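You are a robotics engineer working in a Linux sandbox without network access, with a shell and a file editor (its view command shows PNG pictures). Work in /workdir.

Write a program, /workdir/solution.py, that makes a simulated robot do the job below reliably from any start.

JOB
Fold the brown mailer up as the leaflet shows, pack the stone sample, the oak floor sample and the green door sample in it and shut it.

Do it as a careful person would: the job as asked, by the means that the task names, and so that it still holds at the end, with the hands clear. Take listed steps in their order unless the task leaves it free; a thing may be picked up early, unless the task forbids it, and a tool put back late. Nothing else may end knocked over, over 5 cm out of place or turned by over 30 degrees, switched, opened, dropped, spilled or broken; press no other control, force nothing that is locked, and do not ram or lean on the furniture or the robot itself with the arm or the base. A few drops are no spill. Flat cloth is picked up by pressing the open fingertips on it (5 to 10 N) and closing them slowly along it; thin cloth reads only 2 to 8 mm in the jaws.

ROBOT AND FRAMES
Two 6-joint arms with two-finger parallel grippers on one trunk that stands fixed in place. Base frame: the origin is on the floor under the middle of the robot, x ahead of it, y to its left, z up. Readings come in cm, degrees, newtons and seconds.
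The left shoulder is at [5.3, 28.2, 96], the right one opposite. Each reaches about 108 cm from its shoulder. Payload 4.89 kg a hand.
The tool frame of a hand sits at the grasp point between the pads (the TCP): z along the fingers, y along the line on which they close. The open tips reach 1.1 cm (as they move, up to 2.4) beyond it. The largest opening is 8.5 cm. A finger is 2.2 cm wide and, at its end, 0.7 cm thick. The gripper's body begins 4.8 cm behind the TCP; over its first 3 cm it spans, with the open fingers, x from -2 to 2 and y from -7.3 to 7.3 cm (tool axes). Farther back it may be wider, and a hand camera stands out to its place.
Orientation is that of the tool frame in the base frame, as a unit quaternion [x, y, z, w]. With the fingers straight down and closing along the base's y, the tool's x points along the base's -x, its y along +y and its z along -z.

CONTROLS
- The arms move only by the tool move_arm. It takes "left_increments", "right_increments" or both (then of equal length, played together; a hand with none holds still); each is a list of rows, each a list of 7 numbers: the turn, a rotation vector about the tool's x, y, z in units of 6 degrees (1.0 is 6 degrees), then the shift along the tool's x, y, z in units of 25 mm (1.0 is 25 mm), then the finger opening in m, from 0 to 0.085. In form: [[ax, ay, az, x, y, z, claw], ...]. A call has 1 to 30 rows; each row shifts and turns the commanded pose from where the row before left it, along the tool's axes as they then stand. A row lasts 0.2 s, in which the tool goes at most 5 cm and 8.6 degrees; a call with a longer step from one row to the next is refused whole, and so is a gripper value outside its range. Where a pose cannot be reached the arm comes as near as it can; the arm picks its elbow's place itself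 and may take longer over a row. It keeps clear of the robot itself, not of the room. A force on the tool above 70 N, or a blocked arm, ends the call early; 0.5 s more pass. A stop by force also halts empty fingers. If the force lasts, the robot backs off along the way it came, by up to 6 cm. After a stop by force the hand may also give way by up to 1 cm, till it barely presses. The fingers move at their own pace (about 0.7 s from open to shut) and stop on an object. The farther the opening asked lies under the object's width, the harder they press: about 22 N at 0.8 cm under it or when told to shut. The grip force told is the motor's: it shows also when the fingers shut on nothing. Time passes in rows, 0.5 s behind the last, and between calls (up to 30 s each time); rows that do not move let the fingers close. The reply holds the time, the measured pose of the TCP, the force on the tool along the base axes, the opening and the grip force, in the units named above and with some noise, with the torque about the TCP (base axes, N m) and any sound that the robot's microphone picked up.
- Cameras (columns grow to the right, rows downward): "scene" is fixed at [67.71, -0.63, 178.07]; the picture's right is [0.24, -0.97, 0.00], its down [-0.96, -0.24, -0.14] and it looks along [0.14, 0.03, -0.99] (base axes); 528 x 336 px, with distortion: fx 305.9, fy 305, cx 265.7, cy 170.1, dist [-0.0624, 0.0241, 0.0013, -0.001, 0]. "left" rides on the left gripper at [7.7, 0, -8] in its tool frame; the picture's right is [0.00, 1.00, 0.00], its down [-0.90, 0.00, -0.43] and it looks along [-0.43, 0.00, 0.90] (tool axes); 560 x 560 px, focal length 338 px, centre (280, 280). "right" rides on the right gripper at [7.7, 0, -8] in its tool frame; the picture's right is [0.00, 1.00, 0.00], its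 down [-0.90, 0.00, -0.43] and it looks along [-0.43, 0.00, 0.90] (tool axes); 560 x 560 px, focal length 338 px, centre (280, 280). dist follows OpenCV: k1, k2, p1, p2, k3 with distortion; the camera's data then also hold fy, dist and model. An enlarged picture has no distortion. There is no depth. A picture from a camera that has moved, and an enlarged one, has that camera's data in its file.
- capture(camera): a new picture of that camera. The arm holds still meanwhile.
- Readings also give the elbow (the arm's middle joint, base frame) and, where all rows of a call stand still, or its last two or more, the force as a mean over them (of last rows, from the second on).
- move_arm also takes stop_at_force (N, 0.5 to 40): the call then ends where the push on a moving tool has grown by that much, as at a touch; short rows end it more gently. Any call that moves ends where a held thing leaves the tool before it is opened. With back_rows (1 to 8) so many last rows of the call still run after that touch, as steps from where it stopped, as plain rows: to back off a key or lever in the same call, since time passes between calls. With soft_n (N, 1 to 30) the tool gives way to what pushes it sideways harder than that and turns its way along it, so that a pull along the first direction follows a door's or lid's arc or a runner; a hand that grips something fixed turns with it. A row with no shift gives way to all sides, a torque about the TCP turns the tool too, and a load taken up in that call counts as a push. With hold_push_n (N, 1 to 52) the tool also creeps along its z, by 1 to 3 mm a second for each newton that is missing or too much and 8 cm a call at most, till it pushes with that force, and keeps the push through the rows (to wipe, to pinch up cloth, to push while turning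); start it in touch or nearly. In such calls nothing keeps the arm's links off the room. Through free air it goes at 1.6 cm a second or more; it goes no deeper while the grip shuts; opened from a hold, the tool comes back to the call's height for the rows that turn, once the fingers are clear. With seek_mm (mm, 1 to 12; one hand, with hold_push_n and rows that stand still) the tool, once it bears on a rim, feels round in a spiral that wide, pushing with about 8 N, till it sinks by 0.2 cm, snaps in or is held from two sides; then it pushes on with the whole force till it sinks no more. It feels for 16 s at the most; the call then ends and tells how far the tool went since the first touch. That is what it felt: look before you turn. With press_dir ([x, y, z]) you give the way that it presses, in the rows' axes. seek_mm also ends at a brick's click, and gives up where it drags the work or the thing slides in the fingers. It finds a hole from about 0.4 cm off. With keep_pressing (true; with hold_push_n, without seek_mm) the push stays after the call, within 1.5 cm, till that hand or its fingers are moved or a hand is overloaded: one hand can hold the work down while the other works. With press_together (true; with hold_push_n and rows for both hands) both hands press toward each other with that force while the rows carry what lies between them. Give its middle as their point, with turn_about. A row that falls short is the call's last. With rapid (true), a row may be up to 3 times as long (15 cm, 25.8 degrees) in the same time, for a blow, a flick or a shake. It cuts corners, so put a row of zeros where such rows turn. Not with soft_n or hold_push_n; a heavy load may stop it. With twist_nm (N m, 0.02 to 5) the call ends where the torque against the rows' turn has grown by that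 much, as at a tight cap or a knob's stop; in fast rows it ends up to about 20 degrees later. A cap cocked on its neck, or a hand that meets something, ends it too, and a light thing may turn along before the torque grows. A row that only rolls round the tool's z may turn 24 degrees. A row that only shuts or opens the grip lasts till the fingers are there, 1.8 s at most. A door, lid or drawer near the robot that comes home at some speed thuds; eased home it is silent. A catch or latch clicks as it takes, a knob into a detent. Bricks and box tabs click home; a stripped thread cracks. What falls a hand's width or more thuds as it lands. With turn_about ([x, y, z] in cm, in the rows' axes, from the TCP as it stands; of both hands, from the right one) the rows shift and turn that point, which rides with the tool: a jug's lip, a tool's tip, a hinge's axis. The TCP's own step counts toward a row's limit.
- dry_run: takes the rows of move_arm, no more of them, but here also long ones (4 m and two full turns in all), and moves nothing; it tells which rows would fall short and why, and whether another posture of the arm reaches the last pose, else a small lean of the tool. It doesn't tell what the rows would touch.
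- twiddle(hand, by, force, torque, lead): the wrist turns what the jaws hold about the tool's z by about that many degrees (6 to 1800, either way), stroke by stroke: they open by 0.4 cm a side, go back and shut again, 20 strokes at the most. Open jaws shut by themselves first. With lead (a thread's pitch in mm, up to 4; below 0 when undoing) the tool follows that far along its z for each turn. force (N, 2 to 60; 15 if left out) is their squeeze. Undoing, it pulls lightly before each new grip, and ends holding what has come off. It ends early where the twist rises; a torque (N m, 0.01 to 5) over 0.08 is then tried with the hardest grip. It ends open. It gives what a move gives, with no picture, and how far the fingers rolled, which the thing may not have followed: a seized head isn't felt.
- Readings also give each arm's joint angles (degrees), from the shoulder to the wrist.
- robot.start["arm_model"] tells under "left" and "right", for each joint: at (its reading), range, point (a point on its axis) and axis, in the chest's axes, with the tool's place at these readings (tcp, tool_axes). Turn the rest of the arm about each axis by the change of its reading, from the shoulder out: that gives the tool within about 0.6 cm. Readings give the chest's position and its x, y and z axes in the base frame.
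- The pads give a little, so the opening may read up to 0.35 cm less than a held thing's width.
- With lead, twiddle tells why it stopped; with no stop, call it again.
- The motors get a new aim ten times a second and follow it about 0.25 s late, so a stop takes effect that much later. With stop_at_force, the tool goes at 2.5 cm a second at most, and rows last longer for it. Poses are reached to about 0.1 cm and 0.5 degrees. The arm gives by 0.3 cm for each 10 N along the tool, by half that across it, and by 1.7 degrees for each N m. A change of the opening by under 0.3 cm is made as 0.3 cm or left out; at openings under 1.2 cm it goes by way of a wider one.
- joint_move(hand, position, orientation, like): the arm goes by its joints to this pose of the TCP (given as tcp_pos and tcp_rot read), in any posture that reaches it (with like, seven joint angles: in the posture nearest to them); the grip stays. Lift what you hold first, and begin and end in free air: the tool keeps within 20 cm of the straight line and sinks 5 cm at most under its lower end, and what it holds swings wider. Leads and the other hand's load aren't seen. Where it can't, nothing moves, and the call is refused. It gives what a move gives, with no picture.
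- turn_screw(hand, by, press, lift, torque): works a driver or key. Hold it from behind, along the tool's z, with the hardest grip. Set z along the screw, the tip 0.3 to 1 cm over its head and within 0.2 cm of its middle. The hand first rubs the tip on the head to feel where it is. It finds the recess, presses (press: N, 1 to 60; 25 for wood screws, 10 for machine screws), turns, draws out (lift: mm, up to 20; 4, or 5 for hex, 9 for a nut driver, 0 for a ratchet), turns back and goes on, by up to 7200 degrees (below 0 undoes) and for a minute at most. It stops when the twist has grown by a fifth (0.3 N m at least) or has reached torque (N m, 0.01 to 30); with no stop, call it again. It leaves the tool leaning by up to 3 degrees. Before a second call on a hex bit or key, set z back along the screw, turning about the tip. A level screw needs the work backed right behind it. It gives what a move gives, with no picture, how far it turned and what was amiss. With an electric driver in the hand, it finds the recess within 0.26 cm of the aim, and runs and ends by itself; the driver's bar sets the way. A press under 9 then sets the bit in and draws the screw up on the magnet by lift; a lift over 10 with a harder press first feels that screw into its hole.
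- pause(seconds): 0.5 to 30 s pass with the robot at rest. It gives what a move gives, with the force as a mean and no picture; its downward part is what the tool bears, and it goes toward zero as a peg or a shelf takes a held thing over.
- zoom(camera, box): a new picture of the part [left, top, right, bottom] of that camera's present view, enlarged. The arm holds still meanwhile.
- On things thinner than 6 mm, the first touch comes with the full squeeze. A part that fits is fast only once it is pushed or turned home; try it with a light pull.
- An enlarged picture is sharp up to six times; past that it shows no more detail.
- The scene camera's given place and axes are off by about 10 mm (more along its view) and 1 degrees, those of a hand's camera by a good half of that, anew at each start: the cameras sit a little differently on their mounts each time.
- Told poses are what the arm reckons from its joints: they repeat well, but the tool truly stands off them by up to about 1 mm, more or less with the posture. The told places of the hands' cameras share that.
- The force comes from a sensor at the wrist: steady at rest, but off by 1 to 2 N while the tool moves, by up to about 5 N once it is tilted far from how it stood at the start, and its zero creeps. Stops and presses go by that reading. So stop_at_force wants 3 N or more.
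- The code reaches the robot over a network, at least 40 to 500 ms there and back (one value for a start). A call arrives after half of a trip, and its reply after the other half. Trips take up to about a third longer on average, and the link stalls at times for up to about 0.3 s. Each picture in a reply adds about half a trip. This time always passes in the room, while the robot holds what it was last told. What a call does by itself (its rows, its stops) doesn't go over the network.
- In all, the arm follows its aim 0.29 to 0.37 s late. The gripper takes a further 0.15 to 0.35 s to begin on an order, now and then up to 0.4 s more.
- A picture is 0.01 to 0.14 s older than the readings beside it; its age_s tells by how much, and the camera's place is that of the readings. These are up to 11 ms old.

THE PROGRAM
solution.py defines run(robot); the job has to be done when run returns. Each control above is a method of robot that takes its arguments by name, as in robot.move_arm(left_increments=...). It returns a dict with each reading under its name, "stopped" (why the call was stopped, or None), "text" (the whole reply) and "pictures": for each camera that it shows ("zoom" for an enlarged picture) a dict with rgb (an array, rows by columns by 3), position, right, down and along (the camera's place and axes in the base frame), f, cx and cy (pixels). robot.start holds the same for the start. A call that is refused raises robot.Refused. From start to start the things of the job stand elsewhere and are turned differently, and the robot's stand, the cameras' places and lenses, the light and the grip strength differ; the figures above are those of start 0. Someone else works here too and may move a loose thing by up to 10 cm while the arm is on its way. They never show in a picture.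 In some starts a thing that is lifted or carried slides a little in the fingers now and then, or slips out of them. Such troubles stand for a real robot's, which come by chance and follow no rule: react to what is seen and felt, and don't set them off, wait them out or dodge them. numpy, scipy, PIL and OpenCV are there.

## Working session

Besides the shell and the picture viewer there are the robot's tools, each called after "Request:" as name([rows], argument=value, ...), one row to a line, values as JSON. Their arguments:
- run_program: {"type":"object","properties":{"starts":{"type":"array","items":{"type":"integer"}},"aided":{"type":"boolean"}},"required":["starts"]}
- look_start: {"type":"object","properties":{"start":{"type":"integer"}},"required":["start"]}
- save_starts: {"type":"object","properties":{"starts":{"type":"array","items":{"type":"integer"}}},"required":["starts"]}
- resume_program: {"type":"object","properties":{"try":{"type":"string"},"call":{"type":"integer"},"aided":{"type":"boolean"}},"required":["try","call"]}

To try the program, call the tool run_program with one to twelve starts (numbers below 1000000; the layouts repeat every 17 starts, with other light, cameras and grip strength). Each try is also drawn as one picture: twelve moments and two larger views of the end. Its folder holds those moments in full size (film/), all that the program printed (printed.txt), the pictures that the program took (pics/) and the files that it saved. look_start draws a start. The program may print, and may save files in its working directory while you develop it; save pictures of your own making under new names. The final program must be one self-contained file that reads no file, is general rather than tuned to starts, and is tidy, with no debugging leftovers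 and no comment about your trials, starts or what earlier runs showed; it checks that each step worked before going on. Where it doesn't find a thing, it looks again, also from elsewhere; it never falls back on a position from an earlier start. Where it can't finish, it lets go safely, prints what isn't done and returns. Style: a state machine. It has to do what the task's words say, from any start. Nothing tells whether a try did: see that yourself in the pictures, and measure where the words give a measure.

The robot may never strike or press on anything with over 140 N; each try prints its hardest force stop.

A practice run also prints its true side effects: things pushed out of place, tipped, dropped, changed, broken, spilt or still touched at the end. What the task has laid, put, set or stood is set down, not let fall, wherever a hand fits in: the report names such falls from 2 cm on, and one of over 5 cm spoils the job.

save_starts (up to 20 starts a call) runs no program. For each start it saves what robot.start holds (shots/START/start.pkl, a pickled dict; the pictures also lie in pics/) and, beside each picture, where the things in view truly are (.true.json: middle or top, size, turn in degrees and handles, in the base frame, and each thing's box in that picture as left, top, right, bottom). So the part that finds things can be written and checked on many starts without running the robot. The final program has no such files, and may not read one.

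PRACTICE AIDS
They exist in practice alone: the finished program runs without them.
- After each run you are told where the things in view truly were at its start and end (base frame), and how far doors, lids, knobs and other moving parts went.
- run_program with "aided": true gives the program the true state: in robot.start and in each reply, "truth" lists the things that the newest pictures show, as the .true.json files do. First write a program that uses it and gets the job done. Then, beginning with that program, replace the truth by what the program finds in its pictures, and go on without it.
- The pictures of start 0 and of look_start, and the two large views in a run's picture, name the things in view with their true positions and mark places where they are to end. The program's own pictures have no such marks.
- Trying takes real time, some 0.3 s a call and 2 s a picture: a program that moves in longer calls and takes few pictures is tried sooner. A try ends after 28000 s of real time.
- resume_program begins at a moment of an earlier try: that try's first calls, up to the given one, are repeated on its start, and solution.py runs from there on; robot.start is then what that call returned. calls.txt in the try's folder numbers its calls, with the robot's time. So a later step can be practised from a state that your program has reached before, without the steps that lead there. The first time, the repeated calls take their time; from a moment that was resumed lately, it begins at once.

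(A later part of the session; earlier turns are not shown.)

View /workdir/runs/002_start0/pics/001_zoom.png

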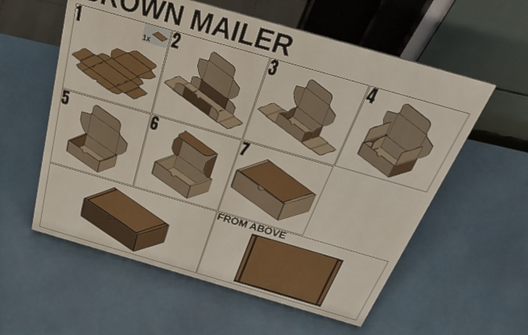

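View /workdir/runs/002_start0/pics/005_zoom.png

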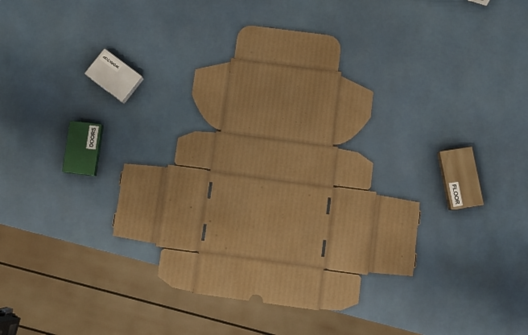

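View /workdir/runs/002_start0/film.png

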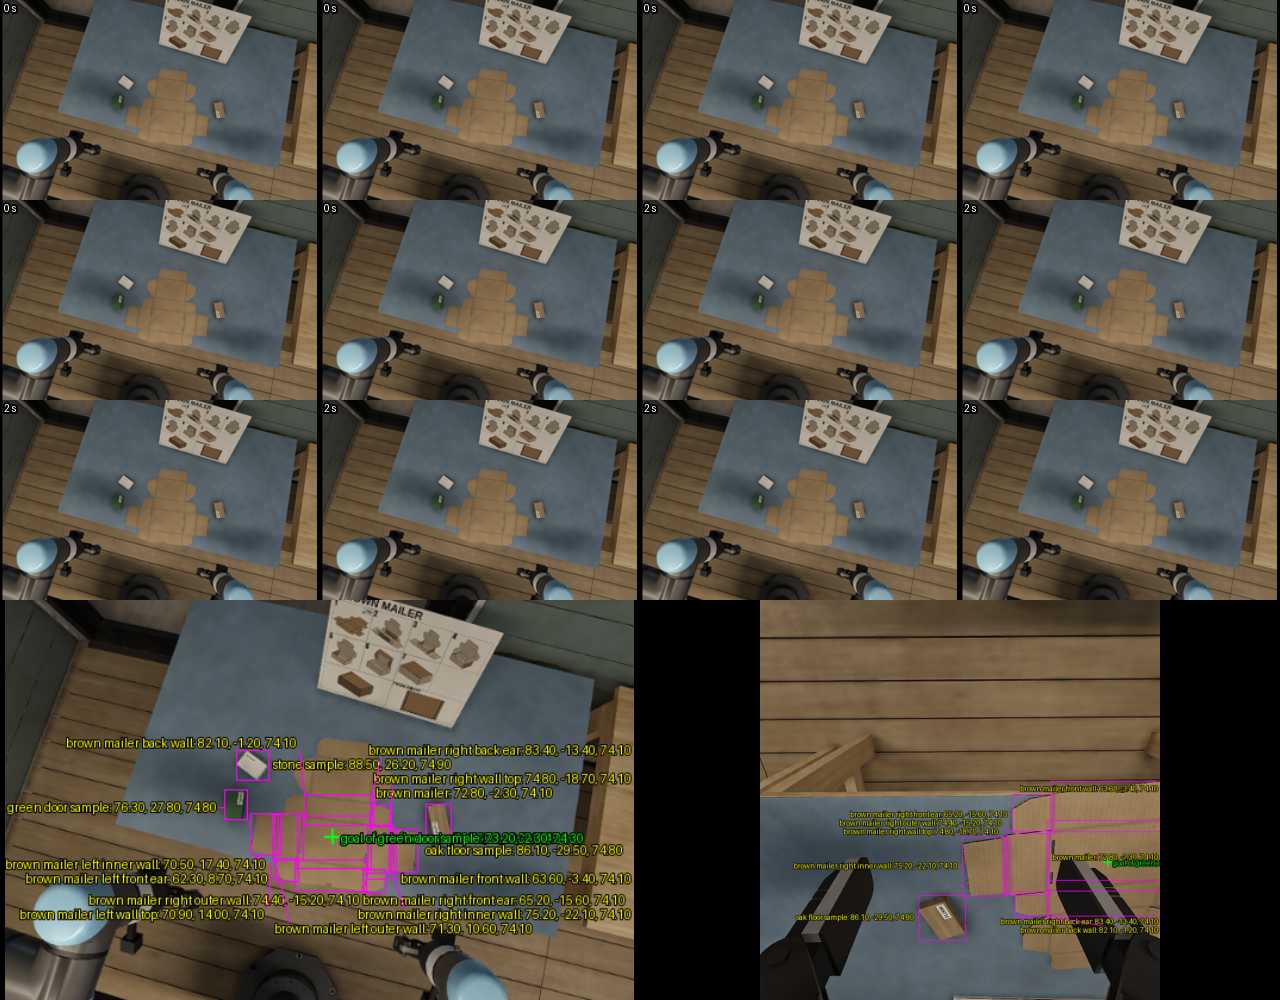

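```bash
cd /workdir; cat > solution.py <<'E'
import numpy as np, pickle
from PIL import Image
def run(robot):
    W,H=88,56
    for (x,y) in [(118,35),(195,8),(128,62),(180,40),(150,70)]:
        r=robot.zoom(camera='scene',box=[x,y,x+W,y+H])
    r=robot.zoom(camera='scene',box=[200,90,450,250])
    for (x,y) in [(235,95),(300,95),(235,145),(310,145),(235,195),(310,175)]:
        r=robot.zoom(camera='scene',box=[x,y,x+W,y+H])
E
```

```text
(no output)
```

Request:
run_program(starts=[9])

```text
start 9: the program ran to its end; ended at 1 s after 12 calls; force stops 0; side effects: none; picture: runs/003_start9/film.png
truly, at the start (base frame, cm): brown mailer middle [81.7, 1.7, 74.1], turned 145.0 degrees; stone sample middle [65.1, 29.6, 74.9], turned 36.0 degrees; brown mailer inside top [81.5, 1.4, 74.3], turned 145.0 degrees; oak floor sample middle [85.9, -32.7, 74.8], turned 92.0 degrees; green door sample middle [83.4, 27.9, 74.8], turned -105.0 degrees; brown mailer tuck flap middle [66.3, -20.7, 74.1], turned to -0.0 degrees (shut 90.0, open 0.0); brown mailer lid middle [71.2, -13.5, 74.1], turned to -0.0 degrees (shut 90.0, open 0.0); brown mailer left lid wing middle [80.3, -19.8, 74.1], turned to 0.0 degrees (shut 90.0, open 0.0); brown mailer right lid wing middle [62.1, -7.3, 74.1], turned to 0.0 degrees (shut 90.0, open 0.0); brown mailer right inner wall middle [65.3, 13.0, 74.1], turned to 0.0 degrees (shut 90.0, open 0.0); brown mailer back wall middle [76.4, -6.0, 74.1], turned to -0.0 degrees (shut 90.0, open 0.0); brown mailer right wall top middle [68.1, 11.0, 74.1], turned to 0.0 degrees (shut 90.0, open 0.0); brown mailer right front ear middle [76.8, 16.2, 74.1], turned to -0.0 degrees (shut 90.0, open 0.0); brown mailer left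 back ear middle [86.6, -12.8, 74.1], turned to 0.0 degrees (shut 90.0, open 0.0); brown mailer right outer wall middle [71.0, 9.1, 74.1], turned to 0.0 degrees (shut 90.0, open 0.0); brown mailer right back ear middle [66.4, 1.1, 74.1], turned to 0.0 degrees (shut 90.0, open 0.0)
truly, at the end (base frame, cm): brown mailer middle [81.7, 1.7, 74.1], turned 145.0 degrees; stone sample middle [65.1, 29.6, 74.9], turned 36.0 degrees; brown mailer inside top [81.5, 1.4, 74.3], turned 145.0 degrees; oak floor sample middle [85.9, -32.7, 74.8], turned 92.0 degrees; green door sample middle [83.4, 27.9, 74.8], turned -105.0 degrees; brown mailer tuck flap middle [66.3, -20.7, 74.1], turned to -0.0 degrees (shut 90.0, open 0.0); brown mailer lid middle [71.2, -13.5, 74.1], turned to -0.0 degrees (shut 90.0, open 0.0); brown mailer left lid wing middle [80.3, -19.8, 74.1], turned to 0.0 degrees (shut 90.0, open 0.0); brown mailer right lid wing middle [62.1, -7.3, 74.1], turned to 0.0 degrees (shut 90.0, open 0.0); brown mailer right inner wall middle [65.3, 13.0, 74.1], turned to 0.0 degrees (shut 90.0, open 0.0); brown mailer back wall middle [76.4, -6.0, 74.1], turned to -0.0 degrees (shut 90.0, open 0.0); brown mailer right wall top middle [68.1, 11.0, 74.1], turned to 0.0 degrees (shut 90.0, open 0.0); brown mailer right front ear middle [76.8, 16.2, 74.1], turned to -0.0 degrees (shut 90.0, open 0.0); brown mailer left back ear middle [86.6, -12.8, 74.1], turned to 0.0 degrees (shut 90.0, open 0.0); brown mailer right outer wall middle [71.0, 9.1, 74.1], turned to 0.0 degrees (shut 90.0, open 0.0); brown mailer right back ear middle [66.4, 1.1, 74.1], turned to 0.0 degrees (shut 90.0, open 0.0)
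truly, parts that move: brown mailer tuck flap turns from 90 (shut) to 0 (open) degrees: -0 at the start, -0 to -0 on the way, -0 at the end; brown mailer lid turns from 90 (shut) to 0 (open) degrees: -0 at the start, -0 to -0 on the way, -0 at the end; brown mailer left lid wing turns from 90 (shut) to 0 (open) degrees: 0 at the start, 0 to 0 on the way, 0 at the end; brown mailer right lid wing turns from 90 (shut) to 0 (open) degrees: 0 at the start, 0 to 0 on the way, 0 at the end; brown mailer right inner wall turns from 90 (shut) to 0 (open) degrees: 0 at the start, 0 to 0 on the way, 0 at the end; brown mailer back wall turns from 90 (shut) to 0 (open) degrees: -0 at the start, -0 to -0 on the way, -0 at the end; brown mailer right wall top turns from 90 (shut) to 0 (open) degrees: 0 at the start, 0 to 0 on the way, 0 at the end; brown mailer right front ear turns from 90 (shut) to 0 (open) degrees: -0 at the start, -0 to -0 on the way, -0 at the end
```

```bash
cd /workdir; python3 -c "
import cv2,numpy as np,glob
f=sorted(glob.glob('runs/003_start9/pics/*zoom.png'))
ims=[cv2.resize(cv2.imread(x),(528,336)) for x in f]
cv2.imwrite('/tmp/a.png',np.vstack([np.hstack(ims[r*3:r*3+3]) for r in range(4)]))
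"
```

```text
(no output)
```

View /tmp/a.png

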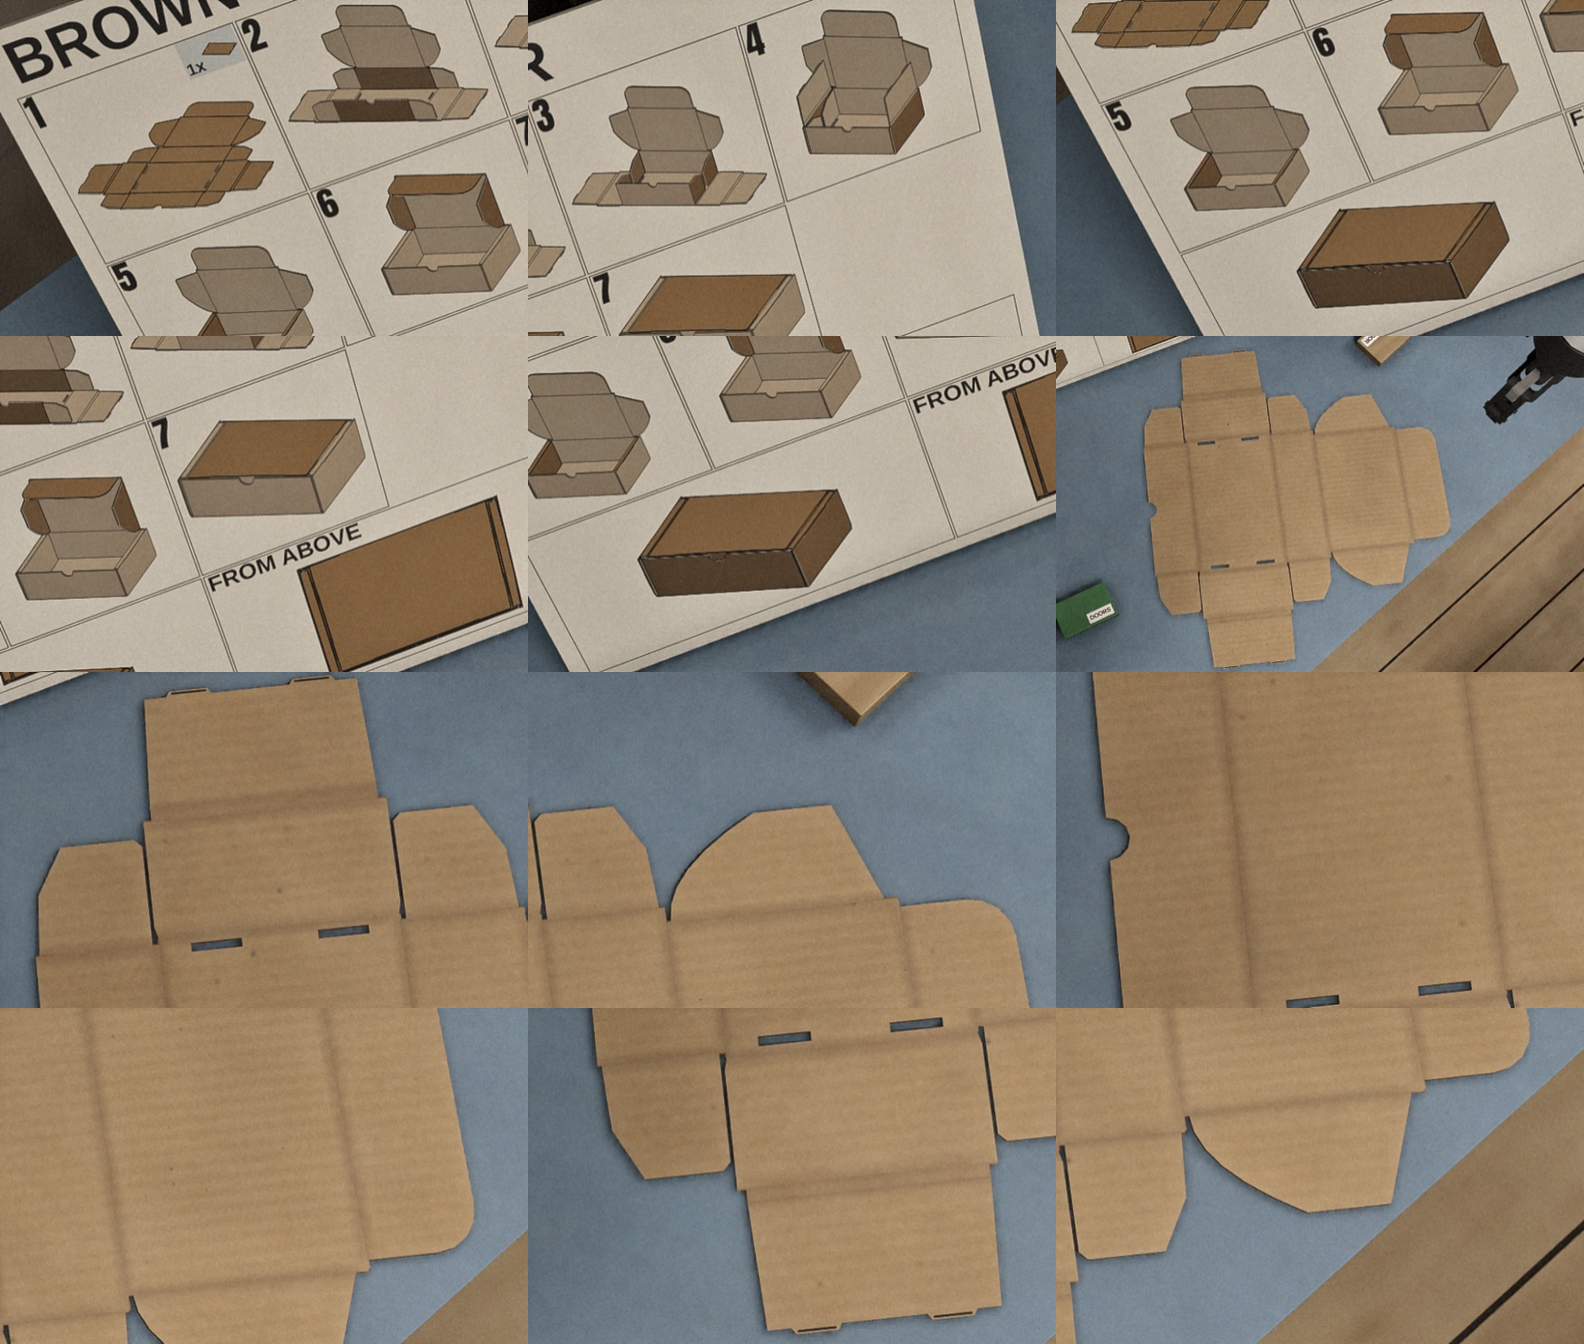

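```bash
cd /workdir; cat > /tmp/geo.py <<'E'
import json,pickle,numpy as np,cv2,collections
A=collections.defaultdict(lambda: collections.defaultdict(list))
for i in range(17):
    T={}
    for c in ['scene','left','right']:
        for t in json.load(open(f'shots/{i}/pics/000_{c}.true.json'))['things']: T[t['name']]=t
    m=T['brown mailer'];c=np.array(m['centre']);a=np.radians(m['yaw'])
    R=np.array([[np.cos(a),np.sin(a),0],[-np.sin(a),np.cos(a),0],[0,0,1]])
    for n,t in T.items():
        if n.startswith('brown mailer '):
            for k in ['centre','pivot','top']:
                if k in t: A[n][k].append(R@(np.array(t[k])-c))
            if 'axis' in t: A[n]['axis'].append(R@np.array(t['axis']))
            if 'handles' in t: A[n]['h'].append(R@(np.array(t['handles'][0])-c))
for n in sorted(A): print(n[13:],{k:np.round(np.mean(v,0)[:2],2).tolist() for k,v in A[n].items()},len(list(A[n].values())[0]))
# rectify
import glob
def proj(cam,P):
    d=P-np.array(cam['position'])
    z=d@np.array(cam['along']);return np.stack([cam['cx']+cam['f']*(d@np.array(cam['right']))/z,cam['cy']+cam['f']*(d@np.array(cam['down']))/z],-1)
cam=json.load(open('runs/003_start9/pics/006_zoom.json'));im=cv2.imread('runs/003_start9/pics/006_zoom.png')
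S=22
X,Y=np.meshgrid(np.arange(-27,27,1/S),np.arange(33,-16,-1/S))
a=np.radians(145);c=np.array([81.7,1.7])
P=np.stack([c[0]+X*np.cos(a)-Y*np.sin(a),c[1]+X*np.sin(a)+Y*np.cos(a),X*0+74.3],-1)
uv=proj(cam,P).astype(np.float32)
o=cv2.remap(im,uv[...,0],uv[...,1],cv2.INTER_CUBIC)
cv2.imwrite('/tmp/a.png',o)
E
python3 /tmp/geo.py
```

```text
back wall {'centre': [0.02, 9.32], 'pivot': [0.01, 6.16], 'axis': [1.0, -0.0]} 14
front wall {'centre': [-0.02, -9.26], 'pivot': [-0.0, -6.13], 'axis': [-1.0, 0.0]} 11
inside {'top': [0.01, 0.41]} 17
left back ear {'centre': [-12.25, 9.18], 'pivot': [-9.5, 9.39], 'axis': [-0.0, 1.0], 'h': [-14.42, 8.8]} 10
left front ear {'centre': [-12.24, -9.11], 'pivot': [-9.51, -9.32], 'axis': [0.0, 1.0], 'h': [-14.45, -8.7]} 11
left inner wall {'centre': [-19.9, 0.08], 'pivot': [-16.79, 0.08], 'axis': [0.0, 1.0], 'h': [-22.22, 0.06]} 11
left lid wing {'centre': [-11.05, 18.54], 'pivot': [-8.72, 18.29], 'axis': [-0.0, 1.0], 'h': [-13.32, 19.83]} 9
left outer wall {'centre': [-12.98, 0.07], 'pivot': [-9.8, 0.07], 'axis': [0.0, 1.0]} 7
left wall top {'centre': [-16.47, 0.09], 'pivot': [-16.11, 0.06], 'axis': [0.0, 1.0]} 10
lid {'centre': [-0.02, 18.48], 'pivot': [-0.02, 12.46], 'axis': [1.0, 0.0]} 7
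right back ear {'centre': [12.25, 9.18], 'pivot': [9.5, 9.38], 'axis': [-0.0, -1.0], 'h': [14.44, 8.79]} 14
right front ear {'centre': [12.25, -9.16], 'pivot': [9.49, -9.37], 'axis': [-0.0, -1.0], 'h': [14.45, -8.77]} 15
right inner wall {'centre': [19.92, 0.01], 'pivot': [16.8, 0.01], 'axis': [-0.0, -1.0], 'h': [22.25, 0.0]} 16
right lid wing {'centre': [11.05, 18.55], 'pivot': [8.72, 18.28], 'axis': [-0.0, -1.0], 'h': [13.32, 19.84]} 11
right outer wall {'centre': [13.0, 0.01], 'pivot': [9.85, 0.0], 'axis': [-0.0, -1.0]} 16
right wall top {'centre': [16.5, 0.02], 'pivot': [16.14, 0.01], 'axis': [-0.0, -1.0]} 16
tuck flap {'centre': [-0.04, 27.23], 'pivot': [-0.06, 24.43], 'axis': [1.0, 0.0], 'h': [-0.06, 29.24]} 7
```

```bash
cd /workdir; cat >> /tmp/geo.py <<'E'
def px(x,y): return (int((x+27)*S),int((33-y)*S))
for x in range(-26,27,2):
    for y in range(-14,33,2):
        cv2.circle(o,px(x,y),1,(0,0,255) if x%10==0 or y%10==0 else (255,255,255),-1)
cv2.imwrite('/tmp/a.png',o)
E
python3 /tmp/geo.py >/dev/null
```

```text
(no output)
```

View /tmp/a.png

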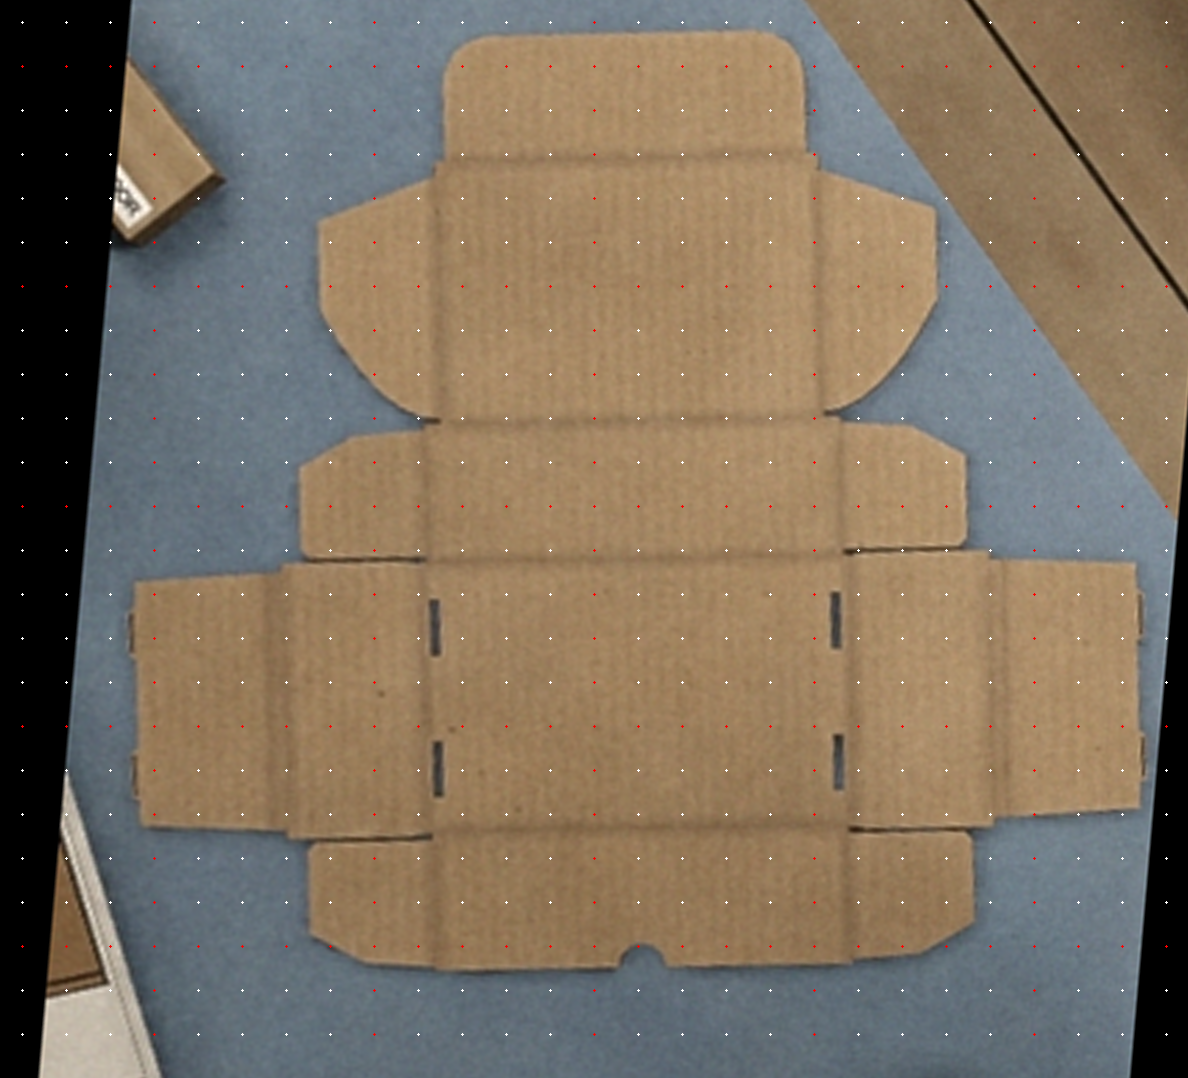

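```bash
mkdir -p /workdir/dev; cd /workdir; pip list 2>/dev/null | head -40; which gcc g++ cc; cat > dev/lib0.py <<'E'
import numpy as np, json, time
from scipy.spatial.transform import Rotation as Rot
np.set_printoptions(precision=2, suppress=True, linewidth=200)
H=('left','right')
def unit(v):
    v=np.asarray(v,float); return v/np.linalg.norm(v)
def frame(z,y):
    z=unit(z); y=np.asarray(y,float); y=unit(y-z*(y@z)); return np.column_stack([np.cross(y,z),y,z])
def rot(axis,deg): return Rot.from_rotvec(unit(axis)*np.radians(deg)).as_matrix()
class Arms:
    def __init__(s,robot):
        s.robot=robot; s.last=robot.start; s.truth={}
        s.cmd={h:s.pose(h) for h in H}; s.w={h:min(8.5,s.last[h+'_gripper_width']) for h in H}
        s.note(robot.start)
    def note(s,r):
        for t in r.get('truth') or []: s.truth[t['name'].replace('brown mailer ','')]=t
        if 'left_tcp_pos' in r: s.last=r
        return r
    def pose(s,h): return np.array(s.last[h+'_tcp_pos'],float),Rot.from_quat(s.last[h+'_tcp_rot']).as_matrix()
    def force(s,h): return np.array(s.last[h+'_wrist_force'])
    def rows(s,a,b):
        (p,R,_),(q,Q,w)=a,b
        return list(np.degrees(Rot.from_matrix(R.T@Q).as_rotvec())/6)+list(R.T@(q-p)/2.5)+[w/100]
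    def go(s,left=None,right=None,v=4.0,a=8.0,**kw):
        W={h:w for h,w in zip(H,(left,right)) if w}
        n=len(list(W.values())[0]); path={h:[(*s.cmd[h],s.w[h])] for h in W}
        for i in range(n):
            k=1
            for h in W:
                p,R,_=path[h][-1]; q,Q,w=W[h][i]
                k=max(k,int(np.ceil(np.linalg.norm(q-p)/v-1e-6)),int(np.ceil(np.degrees(Rot.from_matrix(R.T@Q).magnitude())/a-1e-6)))
            for h in W:
                p,R,w0=path[h][-1]; q,Q,w=W[h][i]; w=w0 if w is None else w
                rv=Rot.from_matrix(R.T@Q).as_rotvec()
                for j in range(1,k+1): path[h].append((p+(q-p)*j/k,R@Rot.from_rotvec(rv*j/k).as_matrix(),w))
        N=len(path[list(W)[0]])-1
        for i in range(0,N,30):
            args={h+'_increments':[[float(x) for x in s.rows(path[h][j],path[h][j+1])] for j in range(i,min(N,i+30))] for h in W}
            r=s.note(s.robot.move_arm(**args,**kw))
            for h in W:
                p,R,w=path[h][min(N,i+30)]; s.cmd[h]=(p,R); s.w[h]=w
            if r['stopped']:
                print('STOP',r['stopped'])
                for h in W: s.cmd[h]=s.pose(h)
                break
        return r
    def show(s,tag=''):
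        print(tag,'t%.0f'%s.last['clock'],*[f"{h[0]} p{s.pose(h)[0]} e{s.pose(h)[0]-s.cmd[h][0]} F{s.force(h)} w{s.last[h+'_gripper_width']}" for h in H])
    def angles(s,cam='scene'):
        s.truth={}
        s.note(s.robot.capture(camera=cam))
        print('   ',{n.replace('right','R').replace('left','L'):t['now'] for n,t in s.truth.items() if abs(t.get('now',0))>0.9},[(t['centre'],t['yaw']) for n,t in s.truth.items() if n=='brown mailer'])
E
cat > dev/e1.py <<'E'
def run(robot):
    A=Arms(robot)
    D=frame([0,0,-1],[0,1,0])
    r=A.go(right=[(np.array([60,-12,100.]),frame([0,0,-1],[1,0,0]),8.5)])
    print(r['text'],list(r.get('pictures',{})),list(r))
    A.show()
    # left camera looks at the right hand from the side
    RL=frame([0,-np.cos(np.radians(25.5)),-np.sin(np.radians(25.5))],[1,0,0])
    if RL[2,0]<0: RL=frame([0,-np.cos(np.radians(25.5)),np.sin(np.radians(25.5))],[-1,0,0])
    RL=frame([0,-1,0],[1,0,0]); print(RL)
    RL=frame([0,-np.cos(np.radians(25.5)),-np.sin(np.radians(25.5))],[1,0,0]); print(RL)
    r=A.go(left=[(np.array([60,20,108.]),RL,8.5)]); A.show()
    for w in (8.5,4,0):
        A.go(right=[(*A.cmd['right'],w)]); robot.pause(seconds=1); r=robot.capture(camera='left'); A.note(r); A.show()
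    print({k:v for k,v in r['pictures']['left'].items() if k!='rgb'})
    A.go(right=[(A.cmd['right'][0],D,0)]); robot.capture(camera='left'); robot.capture(camera='right')
    t0=time.time()
    r=A.go(right=[(np.array([70,-35,79.]),D,0)]);A.show(); print(time.time()-t0)
    r=A.go(right=[(np.array([70,-35,74.]),D,0)],v=0.3,stop_at_force=5);A.show(); print(r['text'])
    r=A.go(right=[(*A.cmd['right'],0)]*3);A.show()
    r=A.go(right=[(A.cmd['right'][0]-[0,0,.3],D,0)]*3);A.show()
    r=A.go(right=[(*A.cmd['right'],0)]*3);A.show()
    r=A.go(right=[(*A.cmd['right'],0)]*3);A.show()
    r=A.go(right=[(A.cmd['right'][0]+[0,0,3],D,0)]*3);A.show()
E
cat > dev/mk.sh <<'E'
#!/bin/bash
cd /workdir/dev; cat "$@" > ../solution.py; python3 -m py_compile ../solution.py
E
chmod +x dev/mk.sh; dev/mk.sh lib0.py e1.py
```

```text
which: no gcc in (/usr/local/sbin:/usr/local/bin:/usr/sbin:/usr/bin:/sbin:/bin)
which: no g++ in (/usr/local/sbin:/usr/local/bin:/usr/sbin:/usr/bin:/sbin:/bin)
which: no cc in (/usr/local/sbin:/usr/local/bin:/usr/sbin:/usr/bin:/sbin:/bin)
```

Request:
run_program(starts=[0], aided=true)

```text
start 0: the program ran to its end; ended at 37 s after 21 calls; force stops 0; side effects: none; picture: runs/004_start0/film.png
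truly, at the start (base frame, cm): brown mailer middle [72.8, -2.3, 74.1], turned -83.0 degrees; stone sample middle [88.5, 26.2, 74.9], turned 67.0 degrees; brown mailer inside top [73.2, -2.3, 74.3], turned -83.0 degrees; oak floor sample middle [86.1, -29.5, 74.8], turned -157.0 degrees; green door sample middle [76.3, 27.8, 74.8], turned 8.0 degrees; brown mailer right front ear middle [65.2, -15.6, 74.1], turned to -0.0 degrees (shut 90.0, open 0.0); brown mailer right inner wall middle [75.2, -22.1, 74.1], turned to 0.0 degrees (shut 90.0, open 0.0); brown mailer right wall top middle [74.8, -18.7, 74.1], turned to 0.0 degrees (shut 90.0, open 0.0); brown mailer right outer wall middle [74.4, -15.2, 74.1], turned to 0.0 degrees (shut 90.0, open 0.0); brown mailer front wall middle [63.6, -3.4, 74.1], turned to 0.0 degrees (shut 90.0, open 0.0); brown mailer left inner wall middle [70.5, 17.4, 74.1], turned to 0.0 degrees (shut 90.0, open 0.0); brown mailer left front ear middle [62.3, 8.7, 74.1], turned to -0.0 degrees (shut 90.0, open 0.0); brown mailer right back ear middle [83.4, -13.4, 74.1], turned to 0.0 degrees (shut 90.0, open 0.0); brown mailer left wall top middle [70.9, 14.0, 74.1], turned to 0.0 degrees (shut 90.0, open 0.0); brown mailer left outer wall middle [71.3, 10.6, 74.1], turned to 0.0 degrees (shut 90.0, open 0.0); brown mailer back wall middle [82.1, -1.2, 74.1], turned to -0.0 degrees (shut 90.0, open 0.0)
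truly, at the end (base frame, cm): brown mailer middle [72.8, -2.3, 74.1], turned -83.0 degrees; stone sample middle [88.5, 26.2, 74.9], turned 67.0 degrees; brown mailer inside top [73.2, -2.3, 74.3], turned -83.0 degrees; oak floor sample middle [86.1, -29.5, 74.8], turned -157.0 degrees; green door sample middle [76.3, 27.8, 74.8], turned 8.0 degrees; brown mailer right inner wall middle [75.2, -22.1, 74.1], turned to 0.0 degrees (shut 90.0, open 0.0); brown mailer right wall top middle [74.8, -18.7, 74.1], turned to 0.0 degrees (shut 90.0, open 0.0); brown mailer right front ear middle [65.2, -15.6, 74.1], turned to -0.0 degrees (shut 90.0, open 0.0); brown mailer right outer wall middle [74.4, -15.2, 74.1], turned to 0.0 degrees (shut 90.0, open 0.0); brown mailer right back ear middle [83.4, -13.4, 74.1], turned to 0.0 degrees (shut 90.0, open 0.0); brown mailer front wall middle [63.6, -3.4, 74.1], turned to 0.0 degrees (shut 90.0, open 0.0); brown mailer right lid wing middle [92.6, -11.1, 74.1], turned to 0.0 degrees (shut 90.0, open 0.0); brown mailer left inner wall middle [70.5, 17.4, 74.1], turned to 0.0 degrees (shut 90.0, open 0.0); brown mailer left front ear middle [62.3, 8.7, 74.1], turned to -0.0 degrees (shut 90.0, open 0.0); brown mailer left wall top middle [70.9, 14.0, 74.1], turned to 0.0 degrees (shut 90.0, open 0.0); brown mailer back wall middle [82.1, -1.2, 74.1], turned to -0.0 degrees (shut 90.0, open 0.0)
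truly, parts that move: brown mailer right front ear turns from 90 (shut) to 0 (open) degrees: -0 at the start, -0 to -0 on the way, -0 at the end; brown mailer right inner wall turns from 90 (shut) to 0 (open) degrees: 0 at the start, 0 to 0 on the way, 0 at the end; brown mailer right wall top turns from 90 (shut) to 0 (open) degrees: 0 at the start, 0 to 0 on the way, 0 at the end; brown mailer right outer wall turns from 90 (shut) to 0 (open) degrees: 0 at the start, 0 to 0 on the way, 0 at the end; brown mailer front wall turns from 90 (shut) to 0 (open) degrees: 0 at the start, 0 to 0 on the way, 0 at the end; brown mailer left inner wall turns from 90 (shut) to 0 (open) degrees: 0 at the start, 0 to 0 on the way, 0 at the end; brown mailer left front ear turns from 90 (shut) to 0 (open) degrees: -0 at the start, -0 to -0 on the way, -0 at the end; brown mailer right back ear turns from 90 (shut) to 0 (open) degrees: 0 at the start, 0 to 0 on the way, 0 at the end
] e[-0.04  0.    0.05] F[-0.4 -0.6  0.1] w4.0
 t16 l p[ 59.95  19.96 108.06] e[-0.05 -0.04  0.06] F[ 2.4  1.  -0.6] w8.52 r p[ 59.96 -12.   100.05] e[-0.04  0.    0.05] F[-0.2 -0.6  0.3] w0.0
{'position': array([ 59.86,  30.39, 104.63]), 'right': array([1., 0., 0.]), 'down': array([-0., -0.,  1.]), 'along': array([ 0., -1., -0.]), 'f': 338.5, 'cx': 280.0, 'cy': 280.0, 'age_s': 0.04}
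 t26 l p[ 59.94  19.97 108.07] e[-0.06 -0.03  0.07] F[ 2.4  0.9 -0.3] w8.52 r p[ 69.97 -34.99  79.  ] e[-0.03  0.01  0.  ] F[0.2 0.4 1.1] w0.0
1.8233671188354492
STOP stopped in row 12 (right hand): the force on the tool changed by as much as was asked; the commanded pose now lies on the row's line, as far along as the tool got
 t29 l p[ 59.95  19.96 108.06] e[-0.05 -0.04  0.06] F[ 2.1  0.7 -0.5] w8.52 r p[ 69.97 -34.98  76.31] e[0. 0. 0.] F[ 0.4 -0.5  1.1] w0.0
clock: 28.9
left_tcp_pos: [59.95, 19.96, 108.06]
left_tcp_rot: [0.598, 0.598, -0.377, 0.378]
left_wrist_force: [2.1, 0.7, -0.5]
left_torque: [-0.16, 0.09, -0.22]
left_gripper_width: 8.52
left_finger_force: 0.0
left_joint angles: [-14.2, 9.5, 0.0, 102.8, 85.4, 28.9, -120.2]
left_elbow: [13.02, 43.01, 137.89]
right_tcp_pos: [69.97, -34.98, 76.31]
right_tcp_rot: [0.002, 1.0, 0.002, -0.002]
right_wrist_force: [0.4, -0.5, 1.1]
right_torque: [0.1, 0.06, -0.01]
right_gripper_width: 0.0
right_finger_force: 17.2
right_joint angles: [-5.8, 38.4, 0.0, 98.8, 137.0, 89.8, -5.7]
right_elbow: [32.32, -43.98, 129.3]
right joints allow a turn about the tool's z of: [180.0, -170.0]
chest position: [0.02, -0.0, 96.0]
chest axes: [[1.0, 0.0, 0.0], [0.0, 1.0, 0.0], [0.0, 0.0, 1.0]]
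stopped in row 12 (right hand): the force on the tool changed by as much as was asked; the commanded pose now lies on the row's line, as far along as the tool got
 t30 l p[ 59.95  19.97 108.06] e[-0.05 -0.03  0.06] F[ 2.3  0.7 -0.2] w8.52 r p[ 69.97 -34.98  76.31] e[0. 0. 0.] F[ 0.6 -0.4  0.6] w0.0
 t32 l p[ 59.93  19.97 108.07] e[-0.07 -0.03  0.07] F[ 2.3  0.9 -0.4] w8.52 r p[ 69.98 -34.97  76.3 ] e[0.01 0.01 0.29] F[-1.7 -0.1  6.8] w0.0
 t34 l p[ 59.93  19.97 108.07] e[-0.07 -0.03  0.07] F[ 2.1  0.9 -0.4] w8.52 r p[ 69.98 -34.97  76.3 ] e[0.01 0.01 0.29] F[-1.9 -0.2  7. ] w0.0
 t35 l p[ 59.93  19.97 108.07] e[-0.07 -0.03  0.07] F[ 2.2  0.7 -0.1] w8.52 r p[ 69.98 -34.97  76.3 ] e[0.01 0.01 0.29] F[-1.6 -0.4  7.1] w0.0
 t36 l p[ 59.94  19.97 108.06] e[-0.06 -0.03  0.06] F[ 2.1  1.1 -0.4] w8.52 r p[ 69.93 -35.    79.04] e[-0.04 -0.02  0.03] F[-0.5 -0.1  0.3] w0.0
```

```bash
cd /workdir; sed -n 15,24p runs/004_start0/printed.txt | cut -c1-600; ls runs/004_start0/pics | grep png; cat runs/004_start0/calls.txt; cat > dev/tile.py <<'E'
import sys,cv2,numpy as np
cols=int(sys.argv[1]);W=int(sys.argv[2]);ims=[]
for f in sys.argv[3:]:
    im=cv2.imread(f);im=cv2.resize(im,(W,int(im.shape[0]*W/im.shape[1])),interpolation=cv2.INTER_AREA)
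    cv2.putText(im,f.split('/')[-1][:-4],(3,14),0,0.5,(0,255,255),1);ims.append(im)
rows=[]
for r in range(0,len(ims),cols):
    row=ims[r:r+cols];h=max(i.shape[0] for i in row)
    row=[np.pad(i,((0,h-i.shape[0]),(0,0),(0,0))) for i in row]+[np.zeros((h,W,3),np.uint8)]*(cols-len(row))
    rows.append(np.hstack(row))
cv2.imwrite('/tmp/a.png',np.vstack(rows))
E
```

```text
right_finger_force: 0.2
right_joint angles: [16.5, 17.9, 0.0, 90.1, 107.9, 89.8, 106.5]
right_elbow: [18.28, -37.59, 136.39]
right joints allow a turn about the tool's z of: [60.0, -280.0]
chest position: [0.02, -0.0, 96.0]
chest axes: [[1.0, 0.0, 0.0], [0.0, 1.0, 0.0], [0.0, 0.0, 1.0]] [] ['stopped', 'text', 'clock', 'left_tcp_pos', 'left_tcp_rot', 'left_wrist_force', 'left_torque', 'left_gripper_width', 'left_finger_force', 'left_joint angles', 'left_elbow', 'right_tcp_pos', 'right_tcp_rot', 'right_wrist_force', 'right_torque', 'right_gripper_width', 'right_finger_force', 'right_joint angles', 'right_elbow', "right joints allow a turn about the tool's z of", 'chest position', 'chest axes', 'truth', 'pictures']
 t3 l p[ 54.95  26.24 107.27] e[ 0.   -0.01  0.  ] F[ 0.3 -0.3  0.3] w8.52 r p[ 59.95 -11.97 100.04] e[-0.05  0.03  0.04] F[-0.2 -0.3  0.5] w8.52
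[[ 0.  1.  0.]
 [ 0.  0. -1.]
 [-1.  0.  0.]]
000_left.png
000_right.png
000_scene.png
006_left.png
010_left.png
014_left.png
016_left.png
017_right.png
1 3.2 s move_arm
2 6.9 s move_arm
3 8.0 s move_arm
4 9.9 s pause
5 10.2 s capture
6 12.3 s move_arm
7 14.1 s pause
8 14.5 s capture
9 16.4 s move_arm
10 18.2 s pause
11 18.5 s capture
12 22.0 s move_arm
13 22.3 s capture
14 22.8 s capture
15 25.7 s move_arm
16 28.9 s move_arm
17 30.4 s move_arm
18 31.9 s move_arm
19 33.5 s move_arm
20 35.0 s move_arm
21 36.5 s move_arm
```

```bash
cd /workdir; p=runs/004_start0/pics; python3 dev/tile.py 3 560 $p/006_left.png $p/010_left.png $p/014_left.png $p/016_left.png $p/017_right.png
```

```text
(no output)
```

View /tmp/a.png

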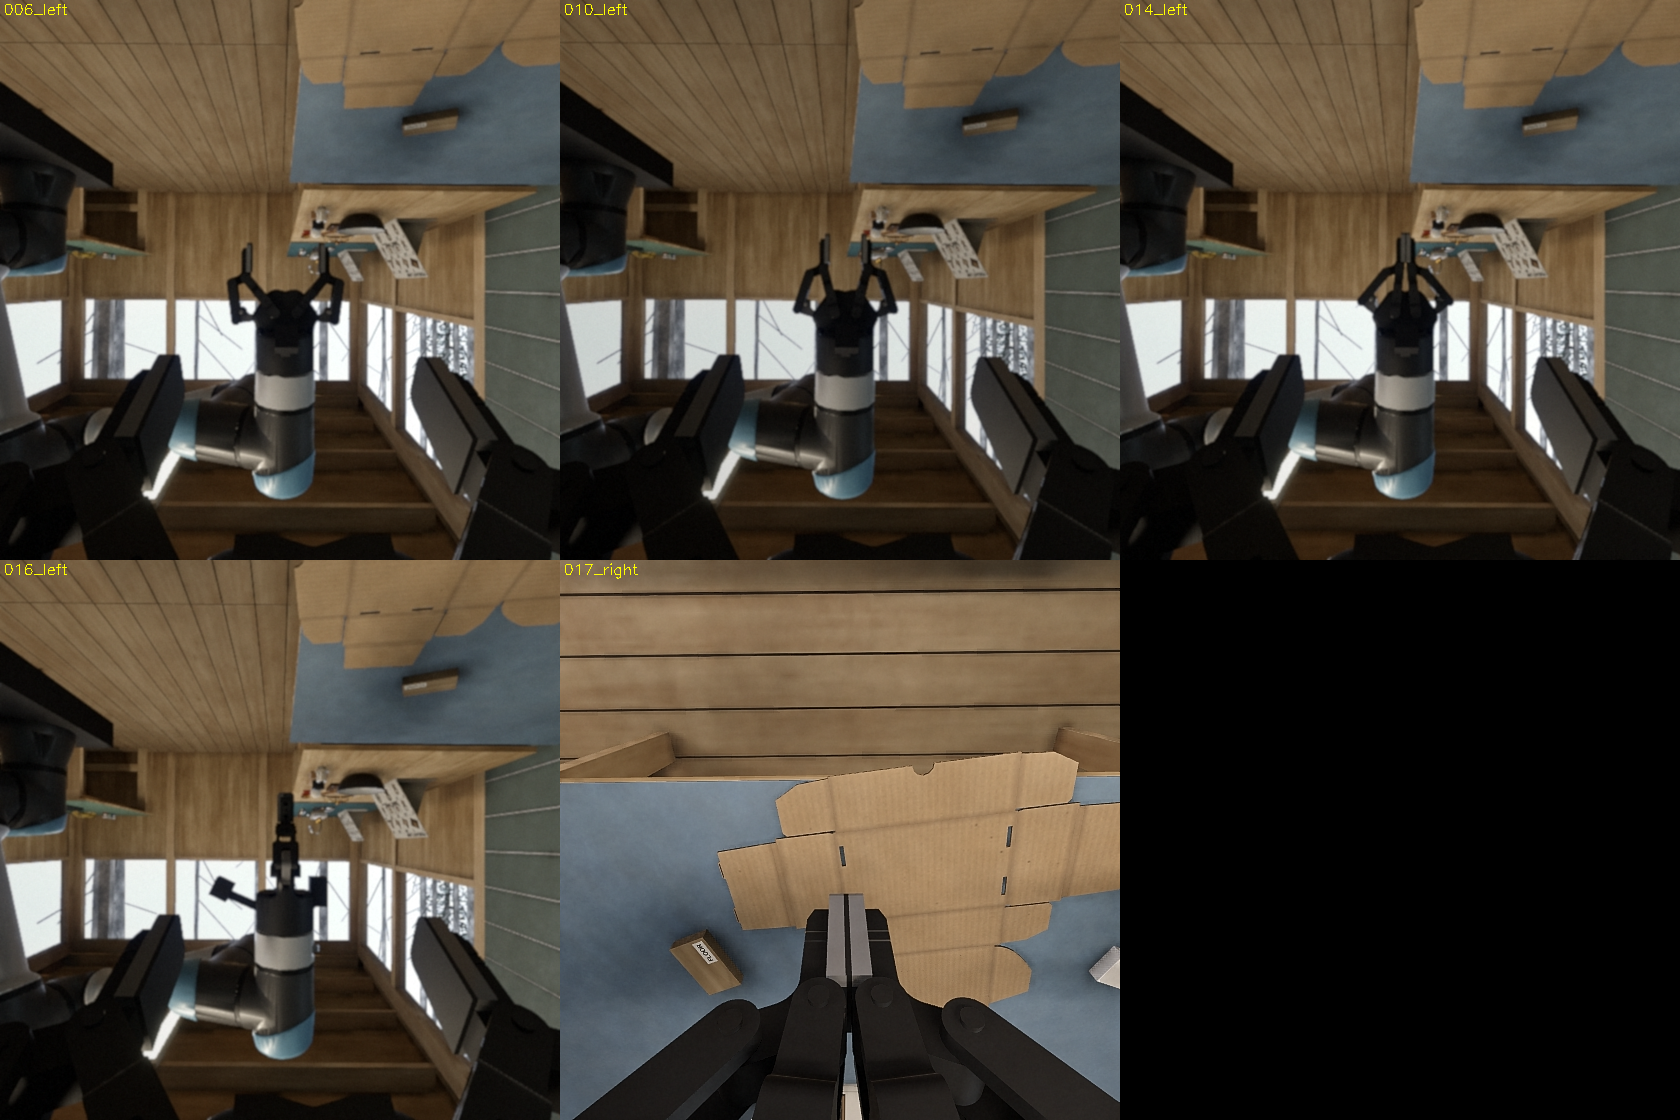

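```bash
cd /workdir; cat >> dev/lib0.py <<'E'
TIP=2.3
Z=np.array([0,0,1.])
class Box:
    def __init__(s,c,yaw):
        s.o=np.array([c[0],c[1],74.0]); s.R=rot(Z,yaw)
    def tool(s,tip,z,x,w=None):
        z=unit(z); x=np.asarray(x,float); R=s.R@frame(z,np.cross(z,x))
        return (s.o+s.R@np.asarray(tip,float)-TIP*R[:,2],R,w)
    def tip(s,pose): return s.R.T@(pose[0]+TIP*pose[1][:,2]-s.o)
    def vec(s,v): return s.R.T@v
def box_of(A): t=A.truth['brown mailer']; return Box(t['centre'],t['yaw'])
def sd(a): return np.sin(np.radians(a))
def cd(a): return np.cos(np.radians(a))
def rep(A,B,tag=''):
    print(tag,*[f"{h[0]}{B.tip(A.pose(h))} F{B.vec(A.force(h)).round(1)}" for h in H],{n.replace('right','R').replace('left','L'):t['now'] for n,t in A.truth.items() if abs(t.get('now',0))>0.9})
E
cat > dev/e2.py <<'E'
def run(robot):
    A=Arms(robot); B=box_of(A)
    zl=[sd(30),0,-cd(30)]
    L=lambda x,y,z:B.tool([x,y,z],zl,[0,-1,0],0)
    dn=[0,0,-1]
    R=lambda x,y,z:B.tool([x,y,z],dn,[0,-1,0],0)
    A.go(left=[L(-3,2,10),L(-3,2,1.5)],right=[R(24.5,0,10),R(24.5,0,1)])
    A.go(left=[L(-3,2,0)],v=.3,stop_at_force=4); rep(A,B)
    z=B.tip(A.pose('left'))[2]
    A.go(left=[L(-3,2,z-.4)]); rep(A,B)
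    A.go(right=[R(24.5,0,-.5)],v=.2,stop_at_force=3); rep(A,B)
    z=B.tip(A.pose('right'))[2]+.05
    A.go(right=[R(24.5,0,z)]); rep(A,B)
    A.go(right=[R(22.5,0,z)],v=.1,stop_at_force=3); rep(A,B)
    x=B.tip(A.pose('right'))[0]-.1
    A.go(right=[R(x,0,z)]); rep(A,B)
    for a in (5,10,20,30,45,60):
        A.go(right=[R(x-6.3*(1-cd(a)),0,z+6.3*sd(a))],v=.3); rep(A,B,a)
    A.go(right=[R(27,0,z+6.3)],v=1); rep(A,B)
    robot.pause(seconds=10); A.angles()
    # front wall
    R=lambda x,y,z:B.tool([x,y,z],dn,[1,0,0],0)
    A.go(right=[R(25,-14,10),R(7,-14,10),R(7,-14,z)]); rep(A,B)
    A.go(right=[R(7,-12.5,z)],v=.1,stop_at_force=3); rep(A,B)
    y=B.tip(A.pose('right'))[1]+.1
    A.go(right=[R(7,y,z)]); rep(A,B)
    for a in (5,10,20,30,45):
        A.go(right=[R(7,y+6.3*(1-cd(a)),z+6.3*sd(a))],v=.3); rep(A,B,a)
    A.go(right=[R(7,-14,z+6.3*sd(45))],v=1); rep(A,B)
    A.angles()
E
dev/mk.sh lib0.py e2.py
```

```text
(no output)
```

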